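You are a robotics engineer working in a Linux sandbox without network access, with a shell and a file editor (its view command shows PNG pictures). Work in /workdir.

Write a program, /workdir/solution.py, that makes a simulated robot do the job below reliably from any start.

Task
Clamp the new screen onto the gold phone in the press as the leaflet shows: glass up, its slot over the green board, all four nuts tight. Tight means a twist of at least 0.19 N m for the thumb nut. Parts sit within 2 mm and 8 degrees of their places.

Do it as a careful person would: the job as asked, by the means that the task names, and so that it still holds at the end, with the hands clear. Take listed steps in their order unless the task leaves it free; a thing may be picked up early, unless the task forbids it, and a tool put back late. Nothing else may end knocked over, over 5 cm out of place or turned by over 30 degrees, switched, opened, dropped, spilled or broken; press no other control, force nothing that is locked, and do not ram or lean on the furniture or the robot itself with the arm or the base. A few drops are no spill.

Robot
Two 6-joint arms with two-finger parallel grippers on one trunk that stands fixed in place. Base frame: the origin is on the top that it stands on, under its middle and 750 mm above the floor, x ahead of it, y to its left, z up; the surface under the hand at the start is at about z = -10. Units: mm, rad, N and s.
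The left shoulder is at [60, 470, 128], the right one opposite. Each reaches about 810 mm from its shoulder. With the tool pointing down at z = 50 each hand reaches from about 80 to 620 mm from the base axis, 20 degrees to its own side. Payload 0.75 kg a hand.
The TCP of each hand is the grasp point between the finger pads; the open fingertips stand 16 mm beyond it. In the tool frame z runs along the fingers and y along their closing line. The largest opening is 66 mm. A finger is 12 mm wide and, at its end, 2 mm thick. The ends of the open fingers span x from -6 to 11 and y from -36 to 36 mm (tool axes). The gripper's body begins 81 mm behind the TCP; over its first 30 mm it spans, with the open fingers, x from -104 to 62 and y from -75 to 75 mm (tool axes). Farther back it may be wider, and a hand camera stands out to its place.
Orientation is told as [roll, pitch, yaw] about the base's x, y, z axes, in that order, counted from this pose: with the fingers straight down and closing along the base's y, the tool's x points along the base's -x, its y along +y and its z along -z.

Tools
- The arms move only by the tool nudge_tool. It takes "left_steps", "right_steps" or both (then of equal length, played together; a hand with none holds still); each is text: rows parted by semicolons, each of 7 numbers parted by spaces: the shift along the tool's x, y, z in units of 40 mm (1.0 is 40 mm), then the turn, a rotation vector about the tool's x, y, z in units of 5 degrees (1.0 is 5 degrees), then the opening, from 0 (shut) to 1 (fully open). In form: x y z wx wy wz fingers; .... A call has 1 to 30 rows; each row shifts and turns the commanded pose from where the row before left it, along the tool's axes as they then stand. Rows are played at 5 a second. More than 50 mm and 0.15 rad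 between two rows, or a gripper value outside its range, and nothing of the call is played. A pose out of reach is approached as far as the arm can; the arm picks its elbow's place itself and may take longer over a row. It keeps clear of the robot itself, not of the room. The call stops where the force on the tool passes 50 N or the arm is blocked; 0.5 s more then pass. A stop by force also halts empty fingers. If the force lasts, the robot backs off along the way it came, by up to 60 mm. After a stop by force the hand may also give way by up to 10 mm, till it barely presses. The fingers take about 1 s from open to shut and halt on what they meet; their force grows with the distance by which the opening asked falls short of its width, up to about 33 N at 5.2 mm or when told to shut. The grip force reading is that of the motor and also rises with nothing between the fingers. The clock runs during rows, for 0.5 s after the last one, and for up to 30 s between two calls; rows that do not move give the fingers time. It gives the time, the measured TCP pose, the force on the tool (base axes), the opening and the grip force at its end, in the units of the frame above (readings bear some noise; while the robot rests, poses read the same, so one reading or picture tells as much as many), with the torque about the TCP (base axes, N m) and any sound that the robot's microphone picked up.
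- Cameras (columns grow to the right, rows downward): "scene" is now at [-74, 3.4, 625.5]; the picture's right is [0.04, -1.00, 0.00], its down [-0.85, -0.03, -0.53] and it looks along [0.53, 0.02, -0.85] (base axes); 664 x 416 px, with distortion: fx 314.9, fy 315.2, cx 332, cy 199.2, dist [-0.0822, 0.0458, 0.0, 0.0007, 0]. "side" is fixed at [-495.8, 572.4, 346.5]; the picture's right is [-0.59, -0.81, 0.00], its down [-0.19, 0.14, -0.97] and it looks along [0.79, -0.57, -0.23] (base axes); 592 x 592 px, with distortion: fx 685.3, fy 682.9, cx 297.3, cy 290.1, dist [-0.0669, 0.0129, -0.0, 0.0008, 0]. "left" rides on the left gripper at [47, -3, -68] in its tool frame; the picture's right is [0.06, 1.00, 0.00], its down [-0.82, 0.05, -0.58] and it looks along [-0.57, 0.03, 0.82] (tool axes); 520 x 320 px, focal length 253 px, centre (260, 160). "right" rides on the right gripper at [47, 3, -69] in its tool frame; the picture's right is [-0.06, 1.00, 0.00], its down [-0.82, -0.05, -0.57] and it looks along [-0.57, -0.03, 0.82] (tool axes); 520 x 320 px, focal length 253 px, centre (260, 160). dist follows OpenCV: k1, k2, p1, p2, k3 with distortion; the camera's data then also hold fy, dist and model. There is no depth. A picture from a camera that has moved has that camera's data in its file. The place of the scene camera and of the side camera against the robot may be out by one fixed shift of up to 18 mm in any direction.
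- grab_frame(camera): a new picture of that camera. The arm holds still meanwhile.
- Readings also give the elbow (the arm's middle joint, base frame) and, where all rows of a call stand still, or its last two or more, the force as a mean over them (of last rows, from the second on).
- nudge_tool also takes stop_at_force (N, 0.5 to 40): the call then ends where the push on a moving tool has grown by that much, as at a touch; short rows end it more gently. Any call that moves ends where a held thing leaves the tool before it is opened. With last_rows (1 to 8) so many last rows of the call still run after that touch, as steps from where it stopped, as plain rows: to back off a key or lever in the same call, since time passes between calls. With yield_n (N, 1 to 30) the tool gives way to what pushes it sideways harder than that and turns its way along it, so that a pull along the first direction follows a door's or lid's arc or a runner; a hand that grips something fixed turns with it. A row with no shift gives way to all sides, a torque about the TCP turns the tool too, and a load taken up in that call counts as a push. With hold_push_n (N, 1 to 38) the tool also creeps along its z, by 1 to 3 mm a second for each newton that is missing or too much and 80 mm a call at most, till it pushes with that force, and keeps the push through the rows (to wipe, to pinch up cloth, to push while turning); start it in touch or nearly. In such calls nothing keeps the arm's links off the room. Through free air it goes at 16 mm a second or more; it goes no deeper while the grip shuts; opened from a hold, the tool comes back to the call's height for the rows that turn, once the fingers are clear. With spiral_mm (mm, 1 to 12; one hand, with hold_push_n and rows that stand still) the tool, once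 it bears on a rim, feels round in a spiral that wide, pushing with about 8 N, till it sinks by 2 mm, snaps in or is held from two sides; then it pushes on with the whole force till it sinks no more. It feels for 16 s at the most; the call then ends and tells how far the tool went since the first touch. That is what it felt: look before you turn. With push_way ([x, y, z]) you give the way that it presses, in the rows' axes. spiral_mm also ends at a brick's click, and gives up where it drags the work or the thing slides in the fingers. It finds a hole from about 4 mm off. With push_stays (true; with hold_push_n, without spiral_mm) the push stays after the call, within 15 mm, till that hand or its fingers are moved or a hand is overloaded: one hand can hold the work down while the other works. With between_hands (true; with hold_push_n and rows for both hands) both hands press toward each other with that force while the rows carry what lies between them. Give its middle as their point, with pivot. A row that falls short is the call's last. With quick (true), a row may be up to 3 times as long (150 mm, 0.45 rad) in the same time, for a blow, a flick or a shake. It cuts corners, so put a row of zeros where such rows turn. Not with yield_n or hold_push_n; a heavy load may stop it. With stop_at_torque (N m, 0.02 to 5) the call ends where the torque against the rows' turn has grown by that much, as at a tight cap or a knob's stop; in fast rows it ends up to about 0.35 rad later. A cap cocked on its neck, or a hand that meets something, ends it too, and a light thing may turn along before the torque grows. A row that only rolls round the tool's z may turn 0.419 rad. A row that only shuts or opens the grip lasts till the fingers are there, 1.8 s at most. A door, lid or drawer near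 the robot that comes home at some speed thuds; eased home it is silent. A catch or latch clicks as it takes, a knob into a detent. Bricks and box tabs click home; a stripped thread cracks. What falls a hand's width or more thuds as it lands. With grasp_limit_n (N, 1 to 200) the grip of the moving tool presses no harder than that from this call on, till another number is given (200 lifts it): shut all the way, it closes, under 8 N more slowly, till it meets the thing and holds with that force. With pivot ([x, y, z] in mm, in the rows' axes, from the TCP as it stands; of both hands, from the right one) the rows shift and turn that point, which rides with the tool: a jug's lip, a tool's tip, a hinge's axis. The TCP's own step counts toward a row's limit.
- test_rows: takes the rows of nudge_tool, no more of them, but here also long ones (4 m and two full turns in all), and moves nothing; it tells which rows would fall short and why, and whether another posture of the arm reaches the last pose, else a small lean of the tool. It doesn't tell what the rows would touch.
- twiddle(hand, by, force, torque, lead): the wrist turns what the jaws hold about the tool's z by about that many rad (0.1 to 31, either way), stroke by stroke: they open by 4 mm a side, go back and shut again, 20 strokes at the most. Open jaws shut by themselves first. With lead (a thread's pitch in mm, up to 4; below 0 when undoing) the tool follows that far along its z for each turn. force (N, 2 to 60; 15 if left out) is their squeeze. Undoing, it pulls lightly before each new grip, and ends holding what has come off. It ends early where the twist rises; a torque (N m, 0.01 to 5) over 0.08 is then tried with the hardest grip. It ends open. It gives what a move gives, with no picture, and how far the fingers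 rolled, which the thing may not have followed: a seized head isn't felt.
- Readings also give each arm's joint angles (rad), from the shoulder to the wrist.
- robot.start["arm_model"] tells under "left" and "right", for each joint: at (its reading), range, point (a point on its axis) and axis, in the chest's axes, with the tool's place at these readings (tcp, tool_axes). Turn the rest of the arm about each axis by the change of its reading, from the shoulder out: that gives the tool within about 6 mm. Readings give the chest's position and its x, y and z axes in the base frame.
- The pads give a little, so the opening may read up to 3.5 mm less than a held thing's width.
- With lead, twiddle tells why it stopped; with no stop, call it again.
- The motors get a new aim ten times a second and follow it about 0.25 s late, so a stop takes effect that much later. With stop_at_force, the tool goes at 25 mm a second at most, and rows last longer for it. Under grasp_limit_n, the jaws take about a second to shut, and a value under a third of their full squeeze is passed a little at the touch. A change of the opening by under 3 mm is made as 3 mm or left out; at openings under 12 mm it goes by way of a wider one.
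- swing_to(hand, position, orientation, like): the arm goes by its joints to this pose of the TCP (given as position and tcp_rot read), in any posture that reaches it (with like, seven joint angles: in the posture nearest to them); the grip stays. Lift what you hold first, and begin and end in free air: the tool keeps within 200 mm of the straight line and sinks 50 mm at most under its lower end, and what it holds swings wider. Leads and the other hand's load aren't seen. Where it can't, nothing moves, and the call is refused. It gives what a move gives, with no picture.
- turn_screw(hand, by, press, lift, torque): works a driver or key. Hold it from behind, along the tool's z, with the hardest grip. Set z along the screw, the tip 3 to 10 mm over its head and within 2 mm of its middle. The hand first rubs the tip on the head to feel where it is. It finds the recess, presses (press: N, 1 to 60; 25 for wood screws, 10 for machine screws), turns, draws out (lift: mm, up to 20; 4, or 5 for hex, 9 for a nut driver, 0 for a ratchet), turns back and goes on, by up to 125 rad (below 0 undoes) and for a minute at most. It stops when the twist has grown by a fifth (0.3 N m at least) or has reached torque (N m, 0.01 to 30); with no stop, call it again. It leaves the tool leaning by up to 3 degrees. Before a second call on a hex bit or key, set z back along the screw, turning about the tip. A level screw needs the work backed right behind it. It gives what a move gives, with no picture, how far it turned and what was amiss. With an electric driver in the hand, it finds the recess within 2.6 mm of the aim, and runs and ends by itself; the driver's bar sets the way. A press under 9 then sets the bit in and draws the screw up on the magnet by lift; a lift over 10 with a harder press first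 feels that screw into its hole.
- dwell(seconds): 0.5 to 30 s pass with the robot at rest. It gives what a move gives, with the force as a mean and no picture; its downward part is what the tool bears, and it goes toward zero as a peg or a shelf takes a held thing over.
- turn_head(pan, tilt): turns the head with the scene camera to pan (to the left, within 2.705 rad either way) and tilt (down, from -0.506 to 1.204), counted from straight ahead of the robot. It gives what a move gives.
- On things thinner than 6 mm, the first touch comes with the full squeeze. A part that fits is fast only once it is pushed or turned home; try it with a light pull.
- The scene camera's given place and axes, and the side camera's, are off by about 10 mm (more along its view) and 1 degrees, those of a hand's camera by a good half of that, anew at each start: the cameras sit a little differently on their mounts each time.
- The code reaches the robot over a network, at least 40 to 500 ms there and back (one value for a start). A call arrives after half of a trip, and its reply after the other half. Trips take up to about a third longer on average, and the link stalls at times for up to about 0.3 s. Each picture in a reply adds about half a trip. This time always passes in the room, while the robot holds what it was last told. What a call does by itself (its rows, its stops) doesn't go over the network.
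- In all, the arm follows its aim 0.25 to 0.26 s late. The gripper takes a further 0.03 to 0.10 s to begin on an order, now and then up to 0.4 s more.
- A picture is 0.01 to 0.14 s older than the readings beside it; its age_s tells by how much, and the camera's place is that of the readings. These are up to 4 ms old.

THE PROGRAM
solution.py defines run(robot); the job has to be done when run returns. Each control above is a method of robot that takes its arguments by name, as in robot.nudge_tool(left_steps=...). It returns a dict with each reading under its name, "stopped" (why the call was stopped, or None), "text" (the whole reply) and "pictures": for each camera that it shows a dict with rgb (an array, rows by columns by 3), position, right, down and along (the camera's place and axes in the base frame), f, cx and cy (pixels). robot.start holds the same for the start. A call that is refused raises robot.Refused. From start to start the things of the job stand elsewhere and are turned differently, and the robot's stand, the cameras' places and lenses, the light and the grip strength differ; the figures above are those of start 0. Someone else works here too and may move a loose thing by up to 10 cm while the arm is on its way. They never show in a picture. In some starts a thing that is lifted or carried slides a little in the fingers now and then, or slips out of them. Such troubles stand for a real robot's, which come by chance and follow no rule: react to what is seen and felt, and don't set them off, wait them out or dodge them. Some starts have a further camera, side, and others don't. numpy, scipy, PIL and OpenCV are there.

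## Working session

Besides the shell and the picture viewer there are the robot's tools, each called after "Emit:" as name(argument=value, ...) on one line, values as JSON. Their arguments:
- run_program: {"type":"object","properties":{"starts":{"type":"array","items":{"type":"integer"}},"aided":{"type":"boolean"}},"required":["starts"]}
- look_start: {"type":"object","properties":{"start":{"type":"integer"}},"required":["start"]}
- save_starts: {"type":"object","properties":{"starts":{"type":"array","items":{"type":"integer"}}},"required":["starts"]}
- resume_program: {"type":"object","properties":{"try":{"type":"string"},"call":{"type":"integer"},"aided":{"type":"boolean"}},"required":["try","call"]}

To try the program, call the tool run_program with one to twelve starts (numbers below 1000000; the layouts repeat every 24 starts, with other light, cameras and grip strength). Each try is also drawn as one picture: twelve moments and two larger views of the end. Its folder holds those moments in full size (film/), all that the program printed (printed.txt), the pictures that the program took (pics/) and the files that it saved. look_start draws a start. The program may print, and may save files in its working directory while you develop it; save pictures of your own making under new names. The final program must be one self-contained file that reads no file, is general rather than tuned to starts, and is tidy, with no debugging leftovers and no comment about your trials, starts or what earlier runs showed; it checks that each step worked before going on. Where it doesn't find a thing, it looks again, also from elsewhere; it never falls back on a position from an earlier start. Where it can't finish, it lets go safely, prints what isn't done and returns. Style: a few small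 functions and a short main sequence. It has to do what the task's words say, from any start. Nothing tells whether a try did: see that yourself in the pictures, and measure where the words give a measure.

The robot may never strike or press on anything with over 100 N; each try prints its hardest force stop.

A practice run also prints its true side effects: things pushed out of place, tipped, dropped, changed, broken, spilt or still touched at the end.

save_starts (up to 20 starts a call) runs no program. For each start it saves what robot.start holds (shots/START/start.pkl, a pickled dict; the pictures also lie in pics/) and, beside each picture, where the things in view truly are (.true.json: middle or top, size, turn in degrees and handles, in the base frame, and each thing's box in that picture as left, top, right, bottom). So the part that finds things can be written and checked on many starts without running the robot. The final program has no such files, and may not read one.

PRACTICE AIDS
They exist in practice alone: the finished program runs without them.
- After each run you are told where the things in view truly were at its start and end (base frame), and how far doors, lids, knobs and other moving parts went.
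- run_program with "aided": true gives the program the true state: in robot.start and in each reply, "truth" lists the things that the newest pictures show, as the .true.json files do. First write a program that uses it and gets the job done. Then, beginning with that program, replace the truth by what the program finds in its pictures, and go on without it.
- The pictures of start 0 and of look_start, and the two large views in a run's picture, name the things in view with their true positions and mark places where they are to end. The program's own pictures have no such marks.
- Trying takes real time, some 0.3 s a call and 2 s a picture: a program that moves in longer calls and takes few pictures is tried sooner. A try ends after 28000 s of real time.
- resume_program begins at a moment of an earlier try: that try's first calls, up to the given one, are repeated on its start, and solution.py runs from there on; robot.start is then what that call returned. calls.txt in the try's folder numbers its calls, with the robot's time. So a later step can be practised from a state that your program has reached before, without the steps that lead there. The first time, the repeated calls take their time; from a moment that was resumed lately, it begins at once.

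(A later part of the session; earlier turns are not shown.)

```bash
cd /workdir && cat src/h_job.py && cat src/d_world.py
```

```text
# ---------------------------------------------------------------- the job

def free_seats(bench, part):
    """The poses on the press that are open to a part; the screen's slot goes over the phone's board."""
    if part == "screen":
        return np.array([raised(dict(bench.fitted)["phone"], 8 * bench.scale)])
    return np.array([variant for seat in bench.vacant(part) for variant in variants(part, seat)])


def install(bench):
    """Takes the next part to the press, by way of a free place on the table if no single grasp will do."""
    if not bench.missing("peg") and bench.missing("bar") == COUNTS["bar"]:
        bench.take_stock("peg")  # the pegs sit loosely, and any touch may have thrown one out
    part = next(filter(bench.missing, SEATS))
    seats = free_seats(bench, part)
    for _ in range(9):
        goals = bench.press.frame @ seats
        move = next_move(bench, bench.find(part), goals)
        if not pick(bench, move):
            continue
        if move.goals is goals:
            return fit_in(bench, seats)
        if not set_down(bench, move.goals):
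            break
    raise Trouble("the %s cannot be brought to the press" % part)


def let_go(bench):
    """Lays down what a hand holds, and takes both hands clear of the work."""
    if bench.load and bench.load.arm.width > 3:
        kind = "toppled peg" if bench.load.part == "peg" and bench.load.grip[2, 2] < 0.8 else bench.load.part
        any(set_down(bench, variants(spot.part, spot.upright())) for spot in free_spots(bench, kind))
    bench.load = None
    if bench.active:
        bench.active.grip(bench.active.width + 12)
        bench.active.move(above(bench, bench.active, bench.active.hand))
    let_up(bench)


def advance(bench):
    """Does the next step; after a mishap it looks over the press anew and tries again."""
    for bench.setbacks in range(12):
        try:
            if bench.setbacks:
                let_go(bench)
                bench.take_stock("peg" if bench.missing("bar") == COUNTS["bar"] else "nut")
            return install(bench) if any(map(bench.missing, SEATS)) else turn_next_nut(bench)
        except (Trouble, bench.robot.Refused) as trouble:
            print("Setback: %s." % trouble)
    raise Trouble("a step failed again and again")


def clamp(bench):
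    for _ in range(90):
        advance(bench)
        if len(bench.tight) == COUNTS["nut"]:
            let_go(bench)
            return bench.take_stock("peg")
    raise Trouble("the work keeps coming undone")


def report(bench):
    left = ["a %s is not in its place" % part for part in filter(bench.missing, SEATS)]
    left += ["the nuts are not all tight"] * (len(bench.tight) < COUNTS["nut"])
    print("Not done: %s." % "; ".join(left) if left else "The screen is clamped and all four nuts are tight.")


def run(robot):
    try:
        bench = Bench(robot)
    except (Trouble, robot.Refused) as trouble:
        return print("Nothing is done, since %s." % trouble)
    try:
        clamp(bench)
    except (Trouble, robot.Refused) as trouble:
        print("Stopping, since %s." % trouble)
    with suppress(Trouble, robot.Refused):
        let_go(bench)
        bench.use(None)
    report(bench)


# ---------------------------------------------------------------- the bench

SEATS = {"peg": [level((x, y, DECK - 9)) for x, y in HOLES],
         **{part: [level((0, 0, DECK + height))] for part, height in STACK.items()},
         "bar": [level((x, 0, DECK + 28.6), pi / 2) for x in (31, -31)],
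         "washer": [level((x, y, DECK + 38.8)) for x, y in STUDS],
         "nut": [level((x, y, DECK + 53)) for x, y in STUDS]}
COUNTS = {"phone": 1, "screen": 1, "pad": 1, "bar": 2, "tray": 1, "plate": 1, "nut": 4, "peg": 6, "washer": 4}
LEANS = [pose((0, 0, 7 * steep), np.multiply(turn, steep))
         for steep in (1, 2) for turn in ((0.2, 0, 0), (-0.2, 0, 0), (0, 0.12, 0), (0, -0.12, 0))]
LEAST = {"peg": 0.7, "toppled peg": 0.25}
SWEEP = {"right": [(390, -430, 0), (190, -570, -0.6), (230, -450, 0), (390, -250, 0), (230, -250, 0),
                   (30, -200, -0.4), (60, -200, 1.5), (110, -50, 0), (250, -50, 0), (390, -50, 0)],
         "left": [(390, 310, 0), (230, 310, 0), (70, 300, -0.3), (60, 250, -1.5), (110, 130, 0),
                  (250, 130, 0), (390, 130, 0)]}


def aslant(frame):
    return norm(frame[:2, 2]) > 0.05


class Thing:
    """A thing's pose, and the doubt about it."""

    def __init__(self, kind, scale, frame):
        self.kind, self.scale, self.frame, self.quality, self.surveyed = kind, scale, frame, 1, False
        self.part, self.shape, self.body = kind.split()[-1], scaled(kind, scale), body(kind) * scale
        self.forget()

    def forget(self):
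        if self.kind in SLABS and aslant(self.frame):
            self.doubt = spread(5, 5, 6, 0.1, 0.07, 0.06)
        else:
            self.frame = level(self.frame[:3, 3], 0 if self.kind in ROUNDS else bearing(self.frame[:, 0]))
            height, slant = {"peg": (4, 0.003), "toppled peg": (2.5, 0.08)}.get(self.kind, (1.5, 0.003))
            self.doubt = spread(4, 4, height, 0.003, slant, 0.06)

    def refit(self, view, slop):
        """Moves the pose to where a view shows the thing, if it does; gives the share of edges met."""
        doubt = self.doubt + spread(0.3, 0.3, 0.3, 0.002, 0.002, 0.003)
        frame, share, doubt = view.fit(self.shape, self.frame, doubt, slop)
        if share < 0.55:
            return 0
        self.frame, self.doubt = frame, doubt
        return share

    def rate(self, view, slop):
        """Refits the thing, and tells how well the view bears it out."""
        return self.refit(view, slop) * contrast(view, self.shape, self.frame)

    def refind(self, view):
        """Looks for the thing at its place, and then around it; tells whether it is there."""
        for slop in (4, 10):
            if self.rate(view, slop) > 0.3:
                return True
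            self.forget()
        return False

    def shown(self, view):
        return (view.read(view.free, view.pixels(self.points())) > 0.99).mean()

    def points(self):
        return apply(self.frame, self.body)

    def upright(self):
        """The pose of the part itself, which is the thing's own unless it has toppled."""
        return self.frame if self.kind == self.part else self.frame @ sized(TOPPLED, self.scale)

    def solid(self, margin=0):
        low, high = (self.body.min(0) - margin) * (1, 1, 0), self.body.max(0) + margin
        return solid(self.frame, low, high, high[0] if self.kind in ROUNDS else 0)

    def overlaps(self, other):
        """Whether two sightings claim the same place; a peg may well be on top of a washer."""
        if {self.part, other.part} == {"peg", "washer"}:
            return False
        middle = np.array([(*self.frame[:2, 3], other.frame[2, 3])])
        return gaps(middle, [other.solid()])[0] < (10 if self.part == other.part == "peg" else 4)


def solid(frame, low, high, rounding=0.0):
    """An obstacle: a box between two corners in a frame, its upright edges rounded."""
    half = np.subtract(high, low) / 2 - (rounding, rounding, 0)
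    return inv(frame @ pose(np.add(low, high) / 2)), half, rounding


def post(frame, x, y, radius, height):
    return solid(frame, (x - radius, y - radius, 0), (x + radius, y + radius, height), radius)


def gaps(points, solids):
    """How near a cloud of points comes to each of these obstacles."""
    frames, halves, roundings = (np.array(column) for column in zip(*solids))
    x, y, z = np.moveaxis(abs(frames[:, :3, :3] @ points.T + frames[:, :3, 3:]) - halves[..., None], 1, 0)
    return np.maximum(np.hypot(np.maximum(x, 0), np.maximum(y, 0)) - roundings[:, None], z).min(1)


class Bench:
    """The robot, and what it knows of the press and of the loose things around it."""

    def __init__(self, robot):
        self.robot, self.arms = robot, [Arm(robot, "right"), Arm(robot, "left")]
        for arm in self.arms:
            park(arm, -5)
            measure_mount(arm)
        fit = calibrate(robot, self.arms)
        self.scale, self.table, self.press = fit.scale, fit.press[2, 3], Thing("press", fit.scale, fit.press)
        self.active = self.holder = self.load = None
        self.seen, self.fitted, self.cradle, self.doubted, self.tight = [], [], [], [], []
        self.setbacks = self.play = self.rounds = 0
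        self.press.shape = self.assembly
        self.leaflet, self.corner = self.find_leaflet(), self.find_corner(self.arms[0])

    def find_leaflet(self):
        view = scene_view(self.robot)
        frame = view.fit(self.press.shape, self.press.frame,
                         spread(10, 10, 14, 0.015, 0.015, 0.015), 25, view.camera)[0]
        view.camera = self.press.frame @ inv(frame) @ view.camera
        for guess in likely_poses(view, "leaflet", self.scale, self.floor, 12, 3):
            leaflet = Thing("leaflet", self.scale, guess)
            if leaflet.refit(view, 12):
                return leaflet
        raise Trouble("the leaflet is not in view")

    def find_corner(self, arm):
        """The table's far right corner, where two walls meet."""
        arm.move(level((300, -380, self.table + 230), -0.5))
        view, shape = arm.look(), scaled("corner", 1)
        x, y, yaws = block(range(560, 900, 12), range(-950, -450, 12), np.linspace(-0.3, 0.3, 25)).T
        guess = view.match(shape, np.array([0, 0, 2000]), np.c_[x, y, self.floor(x, y)], yaws, 12)[0][0]
        return view.fit(shape, guess, spread(10, 10, 0.1, 0.001, 0.001, 0.05), 15)[0]

    def assembly(self, eye):
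        """The edges that an eye in the press's frame sees of it, and of the bars and washers on it."""
        rows = scaled("press", self.scale)(eye)
        for thing in (Thing(kind, self.scale, seat) for kind, seat in self.fitted):
            rows = rows[~hidden(rows[:, :3], thing.points(), eye)]
            if thing.kind in ("bar", "washer"):
                colour, count = (RED, 50) if thing.kind == "bar" else (YELLOW, 14)
                rows = np.vstack([rows, edges(silhouette(thing.points(), eye), colour, count)])
        return rows

    def see_press(self, view):
        """Takes the press's pose from a view, if it shows it near where it was."""
        return self.press.refit(view, 5)

    def follow_press(self, view):
        """Takes the press's pose from a view after a hand has worked on it."""
        self.press.forget()
        self.press.refit(view, 12)

    def find_press(self):
        """Looks for the press from above, in case it has been moved; gives the view that shows it."""
        old = self.press.frame
        arm = min((arm for arm in self.arms if not (self.load and self.load.arm is arm)),
                  key=lambda arm: norm(arm.outward(old)))
        shifts = block(range(-130, 131, 5), range(-130, 131, 5), np.linspace(-0.8, 0.8, 27))
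        places, yaws = old[:3, 3] + shifts * (1, 1, 0), bearing(old[:, 0]) + shifts[:, 2]
        self.use(arm)
        arm.opening = FULL_OPENING
        for swing in (0, 0.8, -0.8):
            arm.travel(arm.viewpoint(old[:3, 3], 200, 50, swing), self.table + CLEAR)
            view = arm.look()
            guesses = [old, *distinct(view.match(self.assembly, apply(inv(old), view.eye), places, yaws, 4), 4)]
            self.press.forget()
            frames = [view.fit(self.assembly, guess, self.press.doubt, 5)[0] for guess in guesses]
            self.press.frame = max(frames, key=lambda frame: contrast(view, self.assembly, frame))
            if self.see_press(view) > 0.6:
                return view
        self.press.frame = old
        raise Trouble("the press was not found again")

    def miss(self, view, part, seat, play=0.3):
        """The way to a seat from the part that a view shows on it, about this much higher or lower."""
        thing = Thing(part, self.scale, self.press.frame @ seat)
        thing.doubt[2, 2] = play ** 2
        if not thing.refit(view, 5):
            return np.full(3, np.inf)
        return (self.press.frame @ seat - thing.frame)[:3, 3]

    def seated(self, view, part, seat):
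        return norm(self.miss(view, part, seat, 0.3 if part == "peg" else 1.4)) < 4

    def present(self, view, part, seat):
        """Whether a seat has its peg or nut. Of one that was put there, the colour of its top is proof enough."""
        top = ring(0, 0, 34, 3.5) if part == "peg" else ring(0, 0, 13, 9)
        top = apply(self.press.frame @ seat, self.scale * top)
        taller = self.studs() + [thing.points() for thing in self.placed() if thing.kind in ("bar", "washer", "nut")]
        shown = view.read(view.without(taller * (part == "peg")).free, view.pixels(top)) > 0.99
        deck = apply(self.press.frame, self.scale * oblong(165, 105, DECK))
        gold, grey = (view.read(view.log, view.pixels(points)) @ GOLD for points in (top, deck))
        likely = shown.sum() < 8 or (np.median(gold[shown]) > np.median(grey) + 0.2) == (part == "peg")
        return self.seated(view, part, seat) or self.taken(part, seat) and likely and not self.missing("phone")

    def take_stock(self, part):
        """Looks at the press anew, and counts its pegs or nuts unless a stray slab covers them."""
        view = self.find_press()
        slabs = (thing for kind in filter(self.missing, STACK) for thing in self.sightings(view, kind))
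        if not any(thing.quality > 0.6 and thing.overlaps(self.press) for thing in slabs):
            seats = [seat for kind, seat in self.fitted if kind == part] + self.vacant(part)
            found = [(part, seat) for seat in seats if self.present(view, part, seat)]
            self.fitted = sorted(found + [entry for entry in self.fitted if entry[0] != part],
                                 key=lambda entry: entry[1][2, 3])
        self.update(view)

    def use(self, arm):
        """Clears the table's middle of the other arm."""
        if self.active not in (None, arm):
            park(self.active, self.table)
        self.active = arm

    def placed(self):
        return [Thing(kind, self.scale, self.press.frame @ seat) for kind, seat in self.fitted]

    def taken(self, part, seat):
        return any(kind == part and apart(seat, other) < 1 for kind, other in self.fitted)

    def vacant(self, part):
        seats = (sized(seat, self.scale) for seat in SEATS[part])
        return [seat for seat in seats if not self.taken(part, seat)]

    def missing(self, part):
        return COUNTS[part] - sum(kind == part for kind, _ in self.fitted)

    def loose(self, wanted=None):
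        """The best sightings that agree with each other and with the number of parts in the kit."""
        chosen = []
        for part in COUNTS:
            rivals = [thing for thing in self.seen if thing.part == part]
            room = len(chosen) + self.missing(part)
            for thing in sorted(rivals, key=lambda rival: -rival.quality):
                if len(chosen) < room and not any(map(thing.overlaps, chosen)):
                    chosen.append(thing)
        return [thing for thing in chosen if wanted in (None, thing.part)]

    def studs(self):
        """The studs' upper ends, which stand taller than the pegs."""
        return [apply(self.press.frame, self.scale * np.vstack([ring(x, y, z, 4) for z in (DECK + 27, STUD_TOP)]))
                for x, y in STUDS]

    def own_body(self):
        """The robot's mast and the feet of its arms."""
        table = level((0, 0, self.table))
        found = [post(table, 0, 0, 64, 15), post(table, 0, 0, 50, 105), post(table, 0, 0, 32, 600)]
        for y in (-470, 470):
            found += [solid(np.eye(4), (-167, y - 110, -30), (167, y + 110, 0)),
                      post(np.eye(4), 60, y, 100, 18), post(np.eye(4), 60, y, 70, 160)]
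        return found

    def fixtures(self):
        size = self.scale
        walls = [solid(self.corner, (-900, -300, 0), (0, 20, 700)), solid(self.corner, (-15, 0, 0), (300, 1500, 700))]
        leaflet = solid(self.leaflet.frame @ SLOPE, (0, -222 * size, -150), (330, 222 * size, 3))
        studs = [post(self.press.frame, x * size, y * size, 4.3, STUD_TOP * size) for x, y in STUDS]
        ribs = [solid(cradle.frame, size * np.array([x - 3, -20, 0]), size * np.array([x + 3, 20, 11]))
                for cradle in self.cradle for x in (-37, 37)]
        return [leaflet, self.press.solid(), *studs, *walls, *ribs, *self.own_body()]

    def room(self, points):
        return gaps(points, self.fixtures()).min()

    def solids(self, without=None):
        """All obstacles. A nut that only rests on its stud gets a wide berth."""
        placed = [thing.solid(6 * (thing.kind == "nut")) for thing in self.placed()
                  if thing.kind not in STACK or self.missing("peg")]
        return self.fixtures() + placed + [thing.solid() for thing in self.loose() if thing is not without]

    def floor(self, x, y):
        """The height of the table, the screen's cradle, the press or its stack at these places."""
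        heights = np.full(x.shape, self.table)
        for thing in [*self.cradle, self.press] + [thing for thing in self.placed() if thing.kind in STACK]:
            local = apply(inv(thing.frame), np.stack([x, y, heights], -1))
            heights[(abs(local) < thing.body.max(0))[..., :2].all(-1)] = thing.points()[:, 2].max()
        return heights

    def merit(self, view, thing):
        """How far to trust a sighting.

        The other slabs have the plate's outline, but less red in their faces. Much looks like a
        toppled peg from aside, or on other ground than wood.
        """
        quality = thing.rate(view, 5 if thing.kind in SLABS else 2)
        if thing.kind == "plate":
            face = view.read(view.log, view.pixels(apply(thing.frame, oblong(70, 25, 10))))
            quality *= np.percentile(face[:, 0], 70) > np.median(view.log[view.free > 0, 0]) - 0.3
        if thing.kind == "toppled peg":
            warmth = view.log @ (1, 0, -1, 0)
            around = view.read(warmth, view.pixels(apply(thing.frame, oblong(50, 28, 0, 14))))
            on_wood = np.mean(around > np.percentile(warmth[view.free > 0], 75) - 0.3)
            quality -= 0.25 * (1 - on_wood) * (not thing.overlaps(self.press))
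            quality -= 0.25 * apart(thing.frame, view.camera) / view.eye[2]
        return quality * (self.room(thing.points().mean(0)[None]) > 0)

    def sightings(self, view, kind):
        lift = SLABS["cradle"][2] * (kind == "screen" and not self.cradle)
        taken = [thing for thing in self.placed() if thing.kind in kind]
        guesses = likely_poses(view, kind, self.scale, lambda x, y: self.floor(x, y) + lift,
                               *((5, 3) if kind in SLABS else (2, 8)))
        if kind == "toppled peg":
            guesses += [guess @ level((1, 0, 0), pi) for guess in guesses]
        if kind in STACK and guesses and self.merit(view, Thing(kind, self.scale, guesses[0])) < 0.8:
            guesses += [guesses[0] @ lean for lean in LEANS]
        for guess in guesses:
            thing = Thing(kind, self.scale, guess)
            quality = self.merit(view, thing) - 0.1 * aslant(guess)
            if quality > (0.6 if aslant(guess) else LEAST.get(kind, 0.35)) and not any(map(thing.overlaps, taken)):
                doubts = sum(old.kind == kind and thing.overlaps(old) for old in self.doubted)
                thing.quality = quality - doubts * (0.3 if kind == "peg" else 0.1)
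                yield thing

    def update(self, view):
        """Takes in what a view shows of the loose things, and drops those that are gone."""
        self.leaflet.forget()
        self.leaflet.refit(view, 15)
        view = view.without([self.leaflet.points(), *self.studs()])
        for kind in [part for part in COUNTS if self.missing(part)] + ["toppled peg"] * bool(self.missing("peg")):
            fresh = list(self.sightings(view, kind))
            for thing in [thing for thing in self.seen if thing.kind == kind]:
                again = max((new for new in fresh if apart(thing.frame, new.frame) < 12),
                            key=lambda new: new.quality, default=None)
                fresh = [new for new in fresh if apart(thing.frame, new.frame) >= 12]
                plain = thing.shown(view) > 0.9 and apart(thing.frame, view.camera) < 0.7 * view.eye[2]
                if again and again.quality > thing.quality - 0.1:
                    thing.frame, thing.doubt, thing.quality = again.frame, again.doubt, again.quality
                elif plain and not again and Thing(kind, self.scale, thing.frame).rate(view, 4) < 0.3:
                    self.seen.remove(thing)
            self.seen += fresh

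    def doubt(self, thing):
        """Drops a sighting that led nowhere; others at its place count for less from now on."""
        self.seen = [other for other in self.seen if other is not thing]
        self.doubted.append(thing)

    def take(self, thing):
        self.seen = [other for other in self.seen if not other.overlaps(thing)]

    def survey(self):
        """Looks over the whole table, from those stations that are clear of the walls."""
        self.seen = []
        for arm in self.arms:
            self.use(arm)
            arm.grip(FULL_OPENING)
            for x, y, yaw in SWEEP[arm.name]:
                station = arm.within_reach(level((x, y, self.table + 210), yaw) @ pose(turn=(0, 0.15, 0)))
                if self.room(apply(station, GRIPPER)) > 5:
                    arm.travel(station, self.table + CLEAR)
                    self.update(arm.look())
        for thing in self.loose():
            thing.surveyed = True
            if thing.kind == "screen" and not self.cradle:
                self.cradle = [Thing("cradle", self.scale, at_height(thing.frame, self.table))]

    def find(self, part):
        """The loose parts of a kind. A poor sighting counts only if the whole table offers no better one."""
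        if not self.loose(part) or any(thing.quality < 0.7 and not thing.surveyed for thing in self.loose(part)):
            self.survey()
        if not self.loose(part):
            raise Trouble("no loose %s is in view" % part)
        return self.loose(part)
```

```bash
cd /workdir && cat src/g_nuts.py && cat src/b_find.py && cat src/c_calib.py
```

```text
# ---------------------------------------------------------------- turning the nuts

ROLL = 2.69
AXIS = np.array([-0.7, 0, 0])
THREAD = 0.2  # a nut's way down for each rad
SNUG_HEIGHT, TIGHT_HEIGHT = DECK + 47, DECK + 44.5
TIGHT = {1: 0.5, 2: 0.44, 4: 0.37, 14: 0.26}  # the mean of so many rough readings, in N m, that shows a nut to be tight
HOLDS = np.vstack([block((-79, 79), (-50, -24, 24, 50), DECK + 10), block(0, (-50, 50), DECK + 10)])


def sweep(frame):
    """The space that a hand needs to turn a nut with this pose."""
    tiers = [(50, 0, 50), (88, 50, 85), (128, 85, 165), (80, 165, 300)]
    return [solid(frame, (-reach, -reach, low), (reach, reach, high), reach) for reach, low, high in tiers]


def hold_down(bench, arm, seats):
    """Keeps the light press from turning, by a push on its deck well away from the next nuts, if there is room."""
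    nuts, lever = bench.press.frame @ seats, 90 * bench.scale
    if (bench.holder is arm and apart(arm.hand, nuts[0]) > lever
            and gaps(apply(arm.hand, hand_cloud(0)), sweep(nuts[0])).min() > -8):
        return True
    let_up(bench)
    bench.use(arm)
    choices = product(apply(bench.press.frame, HOLDS * bench.scale), (0.4, 0.55, 0.7, 0.85, 1),
                      ring(0, 0, 0, 1, 16), np.arange(8) * pi / 4)
    hands = [pose(place, tilt * axis) @ level((0, 0, 0), yaw) for place, tilt, axis, yaw in choices]
    hands = [hand for hand in hands if apply(hand, GRIPPER)[:, 2].min() > bench.table + 20]
    far = [hand for hand in hands if apart(hand, nuts[0]) > lever]
    solids = bench.solids() + [thing.solid() for thing in bench.placed() if thing.kind in STACK]
    hand = next((hand for group, count, worst in ((far, 2, 7), (far, 1, 10), (hands, 1, np.inf))
                 for cost, hand in ranked(bench, arm, group, 0, sum(map(sweep, nuts[:count]), solids), CARRY)
                 if cost < worst and arm.allowed(above(bench, arm, hand), raised(hand, -10), 15)), None)
    if hand is None:
        return False
    arm.opening = 0
    carry(bench, arm, hand)
    arm.move(raised(hand, 25))
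    bench.holder, bench.active = arm, None
    arm.push(raised(hand, -10))
    arm.bear(20, push_stays=True)
    if arm.held_off or arm.support < 7 or norm(arm.tipping) > 0.7 or abs(arm.hand[2, 3] - bench.table - DECK) > 7:
        raise Trouble("the hand does not bear on the press")
    return True


def let_up(bench):
    arm, bench.holder = bench.holder, None
    if arm:
        bench.use(arm)
        arm.bear(2)
        arm.move(raised(arm.hand, 70))


class Spanner:
    """An open hand that is lowered round the nut on a seat, with the wrist's axis along its stud."""

    def __init__(self, bench, arm, seat):
        self.arm, self.seat, self.height = arm, seat, bench.table + TIGHT_HEIGHT * bench.scale
        self.alone, self.play, self.peak = bench.holder is None, 0, 0
        self.nut = nut = Thing("nut", bench.scale, bench.press.frame @ seat)
        target = level(nut.frame[:3, 3], bearing(arm.outward(nut.frame)))
        blocked = [roll for roll in np.linspace(-ROLL, ROLL, 55)
                   if gaps(apply(target @ level((0, 0, 0), roll), GRIPPER), bench.own_body()).min() < 18]
        self.first = min([ROLL] + [roll for roll in blocked if roll > 0.5])
        self.last = max([-ROLL] + [roll for roll in blocked if roll < -0.5])
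        arm.opening = opening_for(nut)
        carry(bench, arm, target)
        arm.move(raised(target, 22))
        view = arm.look()
        bench.follow_press(view)
        nut.frame = bench.press.frame @ seat
        self.see_nut(view)
        aim(arm, AXIS, nut.frame[:3, 3], 1.5)
        self.settle(AXIS)

    def see_nut(self, view):
        self.nut.forget()
        if not self.nut.refit(view, 6):
            raise Trouble("a nut is not where it was")

    def settle(self, point):
        """Brings this point of the hand's frame back to the nut, if the hand has sunk, strayed or tilted."""
        arm = self.arm
        target = level((*self.nut.frame[:2, 3], self.height), bearing(arm.hand[:, 0])) @ pose(-point)
        if apart(arm.hand, target) > 3.5 or abs(arm.hand[2, 3] - self.height) > 2.5 or norm(arm.hand[:2, 2]) > 0.03:
            arm.move(target)
            arm.ease()

    def regrip(self, point, force):
        """Takes the nut at this point of the hand's frame, the wrist wound back; gives the wrist's friction."""
        arm = self.arm
        arm.grip(opening_for(self.nut) + 2)
        if self.alone:
            self.settle(point)
        arm.turn(arm.roll - self.first)
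        backward = arm.torque
        arm.turn(0.1)
        friction = (arm.torque - backward) / 2
        self.see_nut(arm.look())
        self.settle(point)
        aim(arm, point, self.nut.frame[:3, 3], 0.8)
        arm.grip(0, grasp_limit_n=force)
        return friction

    def angle_to(self, height):
        return (self.seat[2, 3] / self.nut.scale - height) / THREAD

    def follow(self, angle):
        """Lowers the seat along with a nut that has been turned by this angle."""
        if self.arm.stopped or not holds(self.arm, self.nut):
            raise Trouble("the fingers lost a nut")
        self.seat[2, 3] -= angle * THREAD * self.nut.scale

    def run_down(self):
        """Spins the nut down to its washer with a light grip."""
        while self.angle_to(SNUG_HEIGHT) > 0.1:
            friction, left = self.regrip(AXIS, 8), self.angle_to(SNUG_HEIGHT)
            angle = min(self.first - self.last - 0.1, left)
            self.arm.turn(angle)
            self.follow(angle if self.arm.torque - friction < 0.15 else left)

    def stroke(self, angle):
        """Turns the nut by this angle with one hard grip, in short steps; yields the twist after each.

        Where the other hand has no room to hold the press, this one pushes it down by the nut.
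        """
        arm, friction, step = self.arm, self.regrip(PADS, 200), 0.2
        if self.alone:
            arm.push(raised(arm.hand, -7))
        held, start = apply(arm.hand, PADS), arm.roll
        while arm.roll > max(start - angle, self.last + 0.3) and norm(apply(arm.hand, PADS) - held) < 3:
            arm.swivel(PADS, step)
            self.follow(step)
            torque = arm.torque - friction
            self.peak = max(self.peak, torque)
            self.play += step * (self.peak < 0.22 and start - arm.roll > 0.3)
            step = np.clip(0.5 - 1.5 * torque, 0.14, 0.43)
            yield torque

    def tighten(self, height):
        """Turns the nut till it is tight or down at this height; tells whether it is tight.

        Pads that grip poorly roll off a tight nut early in each stroke, before the twist gets high.
        """
        twists, peaks = [0] * max(TIGHT), []
        if self.angle_to(TIGHT_HEIGHT) < -25:
            raise Trouble("a nut does not get tight")
        while self.angle_to(height) > 0.5 or peaks:
            count = len(twists)
            for torque in self.stroke(max(self.angle_to(height), 1.5)):
                twists.append(torque)
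                if any(np.mean(twists[-number:]) > enough for number, enough in TIGHT.items()):
                    return True
            rolled_off = self.arm.roll > max(self.first - 1.25, self.last + 0.3)
            peaks = peaks + [max(twists[count:])] if rolled_off and len(peaks) < 6 else []
            if len(peaks) > 2 and np.mean(peaks[-3:]) > 0.29:
                return True
        return False


def turn_next_nut(bench):
    """Turns one of the highest nuts with one hand while the other holds the press.

    The nuts go down in turn, each a little ahead of the rest, since a slanting plate squeezes the
    screen out. One nut's pull can slacken another, so all are tried again till none has any play.
    """
    def arms(seat):
        return sorted(bench.arms, key=lambda arm: norm(arm.outward(bench.press.frame @ seat)))

    seats = [seat for part, seat in bench.fitted if part == "nut" and all(seat is not done for done in bench.tight)]
    *_, second, top = sorted([seat[2, 3] / bench.scale for seat in seats] * (1 + (len(seats) == 1)))
    seat, *later = sorted(seats, key=lambda seat: (seat[2, 3] / bench.scale < top - 0.25,
                                                   arms(seat)[0] is not bench.active,
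                                                   apart(bench.press.frame @ seat, bench.active.hand)))
    pairs = [(arm, other) for arm, other in (arms(seat), arms(seat)[::-1])
             if bench.setbacks < 5 and (arm is arms(seat)[0] or norm(arm.outward(bench.press.frame @ seat)) < 585)]
    arm = next((arm for arm, other in pairs
                if hold_down(bench, other, [seat] + [each for each in later if arms(each)[0] is arm])), arms(seat)[0])
    spanner = Spanner(bench, arm, seat)
    if top > SNUG_HEIGHT + 0.3:
        spanner.run_down()
    elif spanner.tighten(second - 0.5):
        bench.tight.append(seat)
    bench.play += spanner.play
    if len(bench.tight) == COUNTS["nut"] and bench.play > 0.5 * 2 ** bench.rounds:
        bench.tight, bench.play, bench.rounds = [seat], 0, bench.rounds + 1
    arm.grip(opening_for(spanner.nut))
    arm.move(above(bench, arm, level(arm.hand[:3, 3], bearing((bench.press.frame - arm.hand)[:, 3]))))
    bench.follow_press(arm.look())


# ---------------------------------------------------------------- finding things

def scaled(kind, scale):
    return lambda eye: outline(kind, eye / scale) * np.r_[np.ones(3) * scale, np.ones(7)]


def seeds(view, kind, floor, step):
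    """Places whose colour in the view suits this kind of thing; floor gives their heights."""
    x, y = np.mgrid[-60:660:step, -680:480:step]
    places = np.stack(np.broadcast_arrays(x, y, floor(x, y)), -1)
    spots = view.pixels(places + (0, 0, 20 if kind == "peg" else 8))
    seen = (view.read(view.free, spots) > 0.99) & (norm(places - view.eye, axis=-1) < 1.6 * view.eye[2])
    if not seen.any():
        return places[seen]
    red, green, blue, shine = np.moveaxis(view.read(view.log, spots), -1, 0)
    warmth, wood = red - blue, np.median((red - blue)[seen])
    suits = {"peg": warmth > wood + 0.35, "washer": warmth > wood + 0.1, "pad": warmth < -0.35,
             "toppled peg": (warmth > wood - 0.1) & (shine > 4.95), "bar": red - green > 0.55, "leaflet": x > 350,
             "tray": (warmth > 0.2) & (red > np.median(red[seen]))}.get(kind, abs(warmth) < 0.3)
    size = {"press": 80, "bar": 10, "peg": 6, "toppled peg": 8, "washer": 18, "nut": 20}.get(kind, 40)
    share = cv2.blur(np.float32(suits & seen), (size // step, size // step))
    return places[share > (0.35 if size < 30 else 0.6)]


def likely_poses(view, kind, scale, floor, step, count):
    """Level poses at which the view may show a kind of thing, best first."""
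    places = seeds(view, kind, floor, step)
    if kind in ROUNDS:
        eye, yaws = np.array([200, 0, 330]), bearing((view.eye - places).T)
    else:
        turns = {"leaflet": np.arange(-0.6, 0.6, 0.04), "toppled peg": np.arange(0, 2 * pi, 0.2)}.get(
            kind, np.arange(0, 2 * pi if kind in ("phone", "screen") else pi, step / 60))
        eye, yaws = np.array([0, 0, 2000]), np.tile(turns, len(places))
        places = np.repeat(places, len(turns), axis=0)
    return distinct(view.match(scaled(kind, scale), eye, places, yaws, 0.8 * step), count)


def distinct(matches, count):
    """The poses of the best matches that lie apart from each other."""
    found = []
    for frame, score in matches:
        if score > 0.25 and len(found) < count and all(apart(frame, other) > 12 for other in found):
            found.append(frame)
    return found


def contrast(view, shape, frame):
    view = copy(view)
    view.camera = inv(frame) @ view.camera
    return view.match(shape, view.eye, np.zeros((1, 3)), np.zeros(1), 2)[0][1]


def sight_press(view, table):
    """The press in a view whose camera's pose and the kit's scale are only roughly known."""
    fits = []
    for scale in (0.8, 0.88, 0.96, 1.05, 1.15):
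        shape = scaled("press", scale)
        for guess in likely_poses(view, "press", scale, lambda x, y: table, 10, 2):
            frame, share, _ = view.fit(shape, guess, spread(15, 15, 20, 0.06, 0.06, 0.1), 12)
            if share > 0.6 and contrast(view, shape, frame) > 0.25:
                fits.append((share, frame, scale))
    if not fits:
        raise Trouble("the press is not in view")
    return max(fits, key=lambda fit: fit[0])[1:]


# ---------------------------------------------------------------- calibration

PRESS_VIEWS = [(185, 80, 0), (135, 90, 0), (125, 50, 1.2), (140, 130, 0.9), (230, 170, 0),
               (140, 130, -0.9), (125, 50, -1.2), (125, 25, 0)]
CLEAR = 135


def park(arm, table):
    arm.travel(level((300, 400 * arm.side, table + 190)), table + CLEAR)


def measure_mount(arm):
    """Finds where the camera sits from the fingers' outline in its pictures."""
    shifts = np.mgrid[-18:19:1.5, -18:19:1.5, -24:25:3].reshape(3, -1).T
    fits = []
    for opening in (30, 48, FULL_OPENING):
        arm.grip(opening)
        view = View(arm.snap(), arm.mount)
        fingers = lambda eye: finger_edges(arm.width)
        guess = view.match(fingers, view.eye, shifts, np.zeros(len(shifts)), 1)[0][0]
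        frame, share, _ = view.fit(fingers, guess, spread(3, 3, 3, 0.004, 0.004, 0.004), 1.5, arm.mount)
        if share > 0.7:
            fits.append(twist(inv(frame)))
    if not fits:
        raise Trouble("the %s camera does not show the fingers clearly" % arm.name)
    shift = np.median(fits, axis=0)
    arm.mount = pose(shift[:3], shift[3:]) @ arm.mount


class Calibration:
    """Fits the joints' zeros, the cameras' mounts, the press's pose and the kit's scale to sightings."""

    def __init__(self, arms, press):
        self.arms, self.mounts, self.sightings = arms, [arm.mount for arm in arms], []
        self.prior = np.r_[np.zeros(24), press[:3, 3], bearing(press[:, 0]), 1]
        self.leeway = np.r_[np.tile([0.04] * 6 + [0.5] * 3 + [0.004] * 3, 2), 20, 20, 6, 0.05, 0.06]
        self.state = self.prior
        self.take(self.state)

    def take(self, state):
        for arm, mount, values in zip(self.arms, self.mounts, state[:24].reshape(2, 12)):
            arm.offsets, arm.mount = values[:6], mount @ pose(values[6:9], values[9:])
        self.press, self.scale = level(state[24:27], state[27]), state[28]

    def errors(self, state):
        """Where each sighting puts the press, as a twist from where it is taken to be."""
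        self.take(state)
        return np.array([twist(inv(self.press) @ arm.forward(joints + arm.offsets)[0] @ arm.mount
                               @ sized(seen, self.scale)) for arm, joints, seen in self.sightings])

    def add(self, arm, view):
        scale, doubt = self.scale, spread(10, 10, 10, 0.04, 0.04, 0.04)
        frame, share, _ = view.fit(scaled("press", scale), self.press, doubt, 9)
        if share < 0.7:
            frame, scale = sight_press(view, self.press[2, 3])
        if frame[:3, 0] @ self.press[:3, 0] < 0:
            frame = frame @ level((0, 0, 0), pi)
        seen = inv(view.camera) @ view.fit(scaled("press", scale), frame, 4 * doubt, 2)[0]
        self.sightings.append((arm, arm.joints, sized(seen, 1 / scale)))
        self.state = least_squares(self.misfit, self.state, x_scale=self.leeway, max_nfev=8).x
        self.take(self.state)

    def circle(self, arm):
        """Looks at the press from all the sides that an arm reaches; gives the number of sightings."""
        for height, back, swing in PRESS_VIEWS:
            target = arm.viewpoint(self.press[:3, 3], height, back, swing)
            if arm.reaches(target):
                arm.move(target)
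                with suppress(Trouble):
                    self.add(arm, arm.look())
        park(arm, self.press[2, 3])
        return sum(sighting[0] is arm for sighting in self.sightings)

    def misfit(self, state):
        errors = self.errors(state) / (0.3, 0.3, 0.5, 0.003, 0.003, 0.002)
        return np.r_[errors.ravel(), (state - self.prior) / self.leeway]


def scene_view(robot, pan=0.0, tilt=1.0):
    robot.turn_head(pan=pan, tilt=tilt)
    picture = robot.grab_frame(camera="scene")["pictures"]["scene"]
    return View(picture, camera_of(picture))


def calibrate(robot, arms):
    """Sights the press with both hands' cameras, again if the sightings do not agree."""
    for pan in (0, -0.3, 0.3):
        with suppress(Trouble):
            view = scene_view(robot, pan)
            frame = sight_press(view, -5)[0]
            way = frame[:3, 3] - view.eye
            fit = Calibration(arms, level(view.eye + way * (-5 - view.eye[2]) / way[2], bearing(frame[:, 0])))
            if min(fit.circle(arm) for arm in arms) >= 4 and abs(fit.errors(fit.state)[:, :3]).max() < 2:
                return fit
            fit.take(fit.prior)
    raise Trouble("the press was not found")
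```

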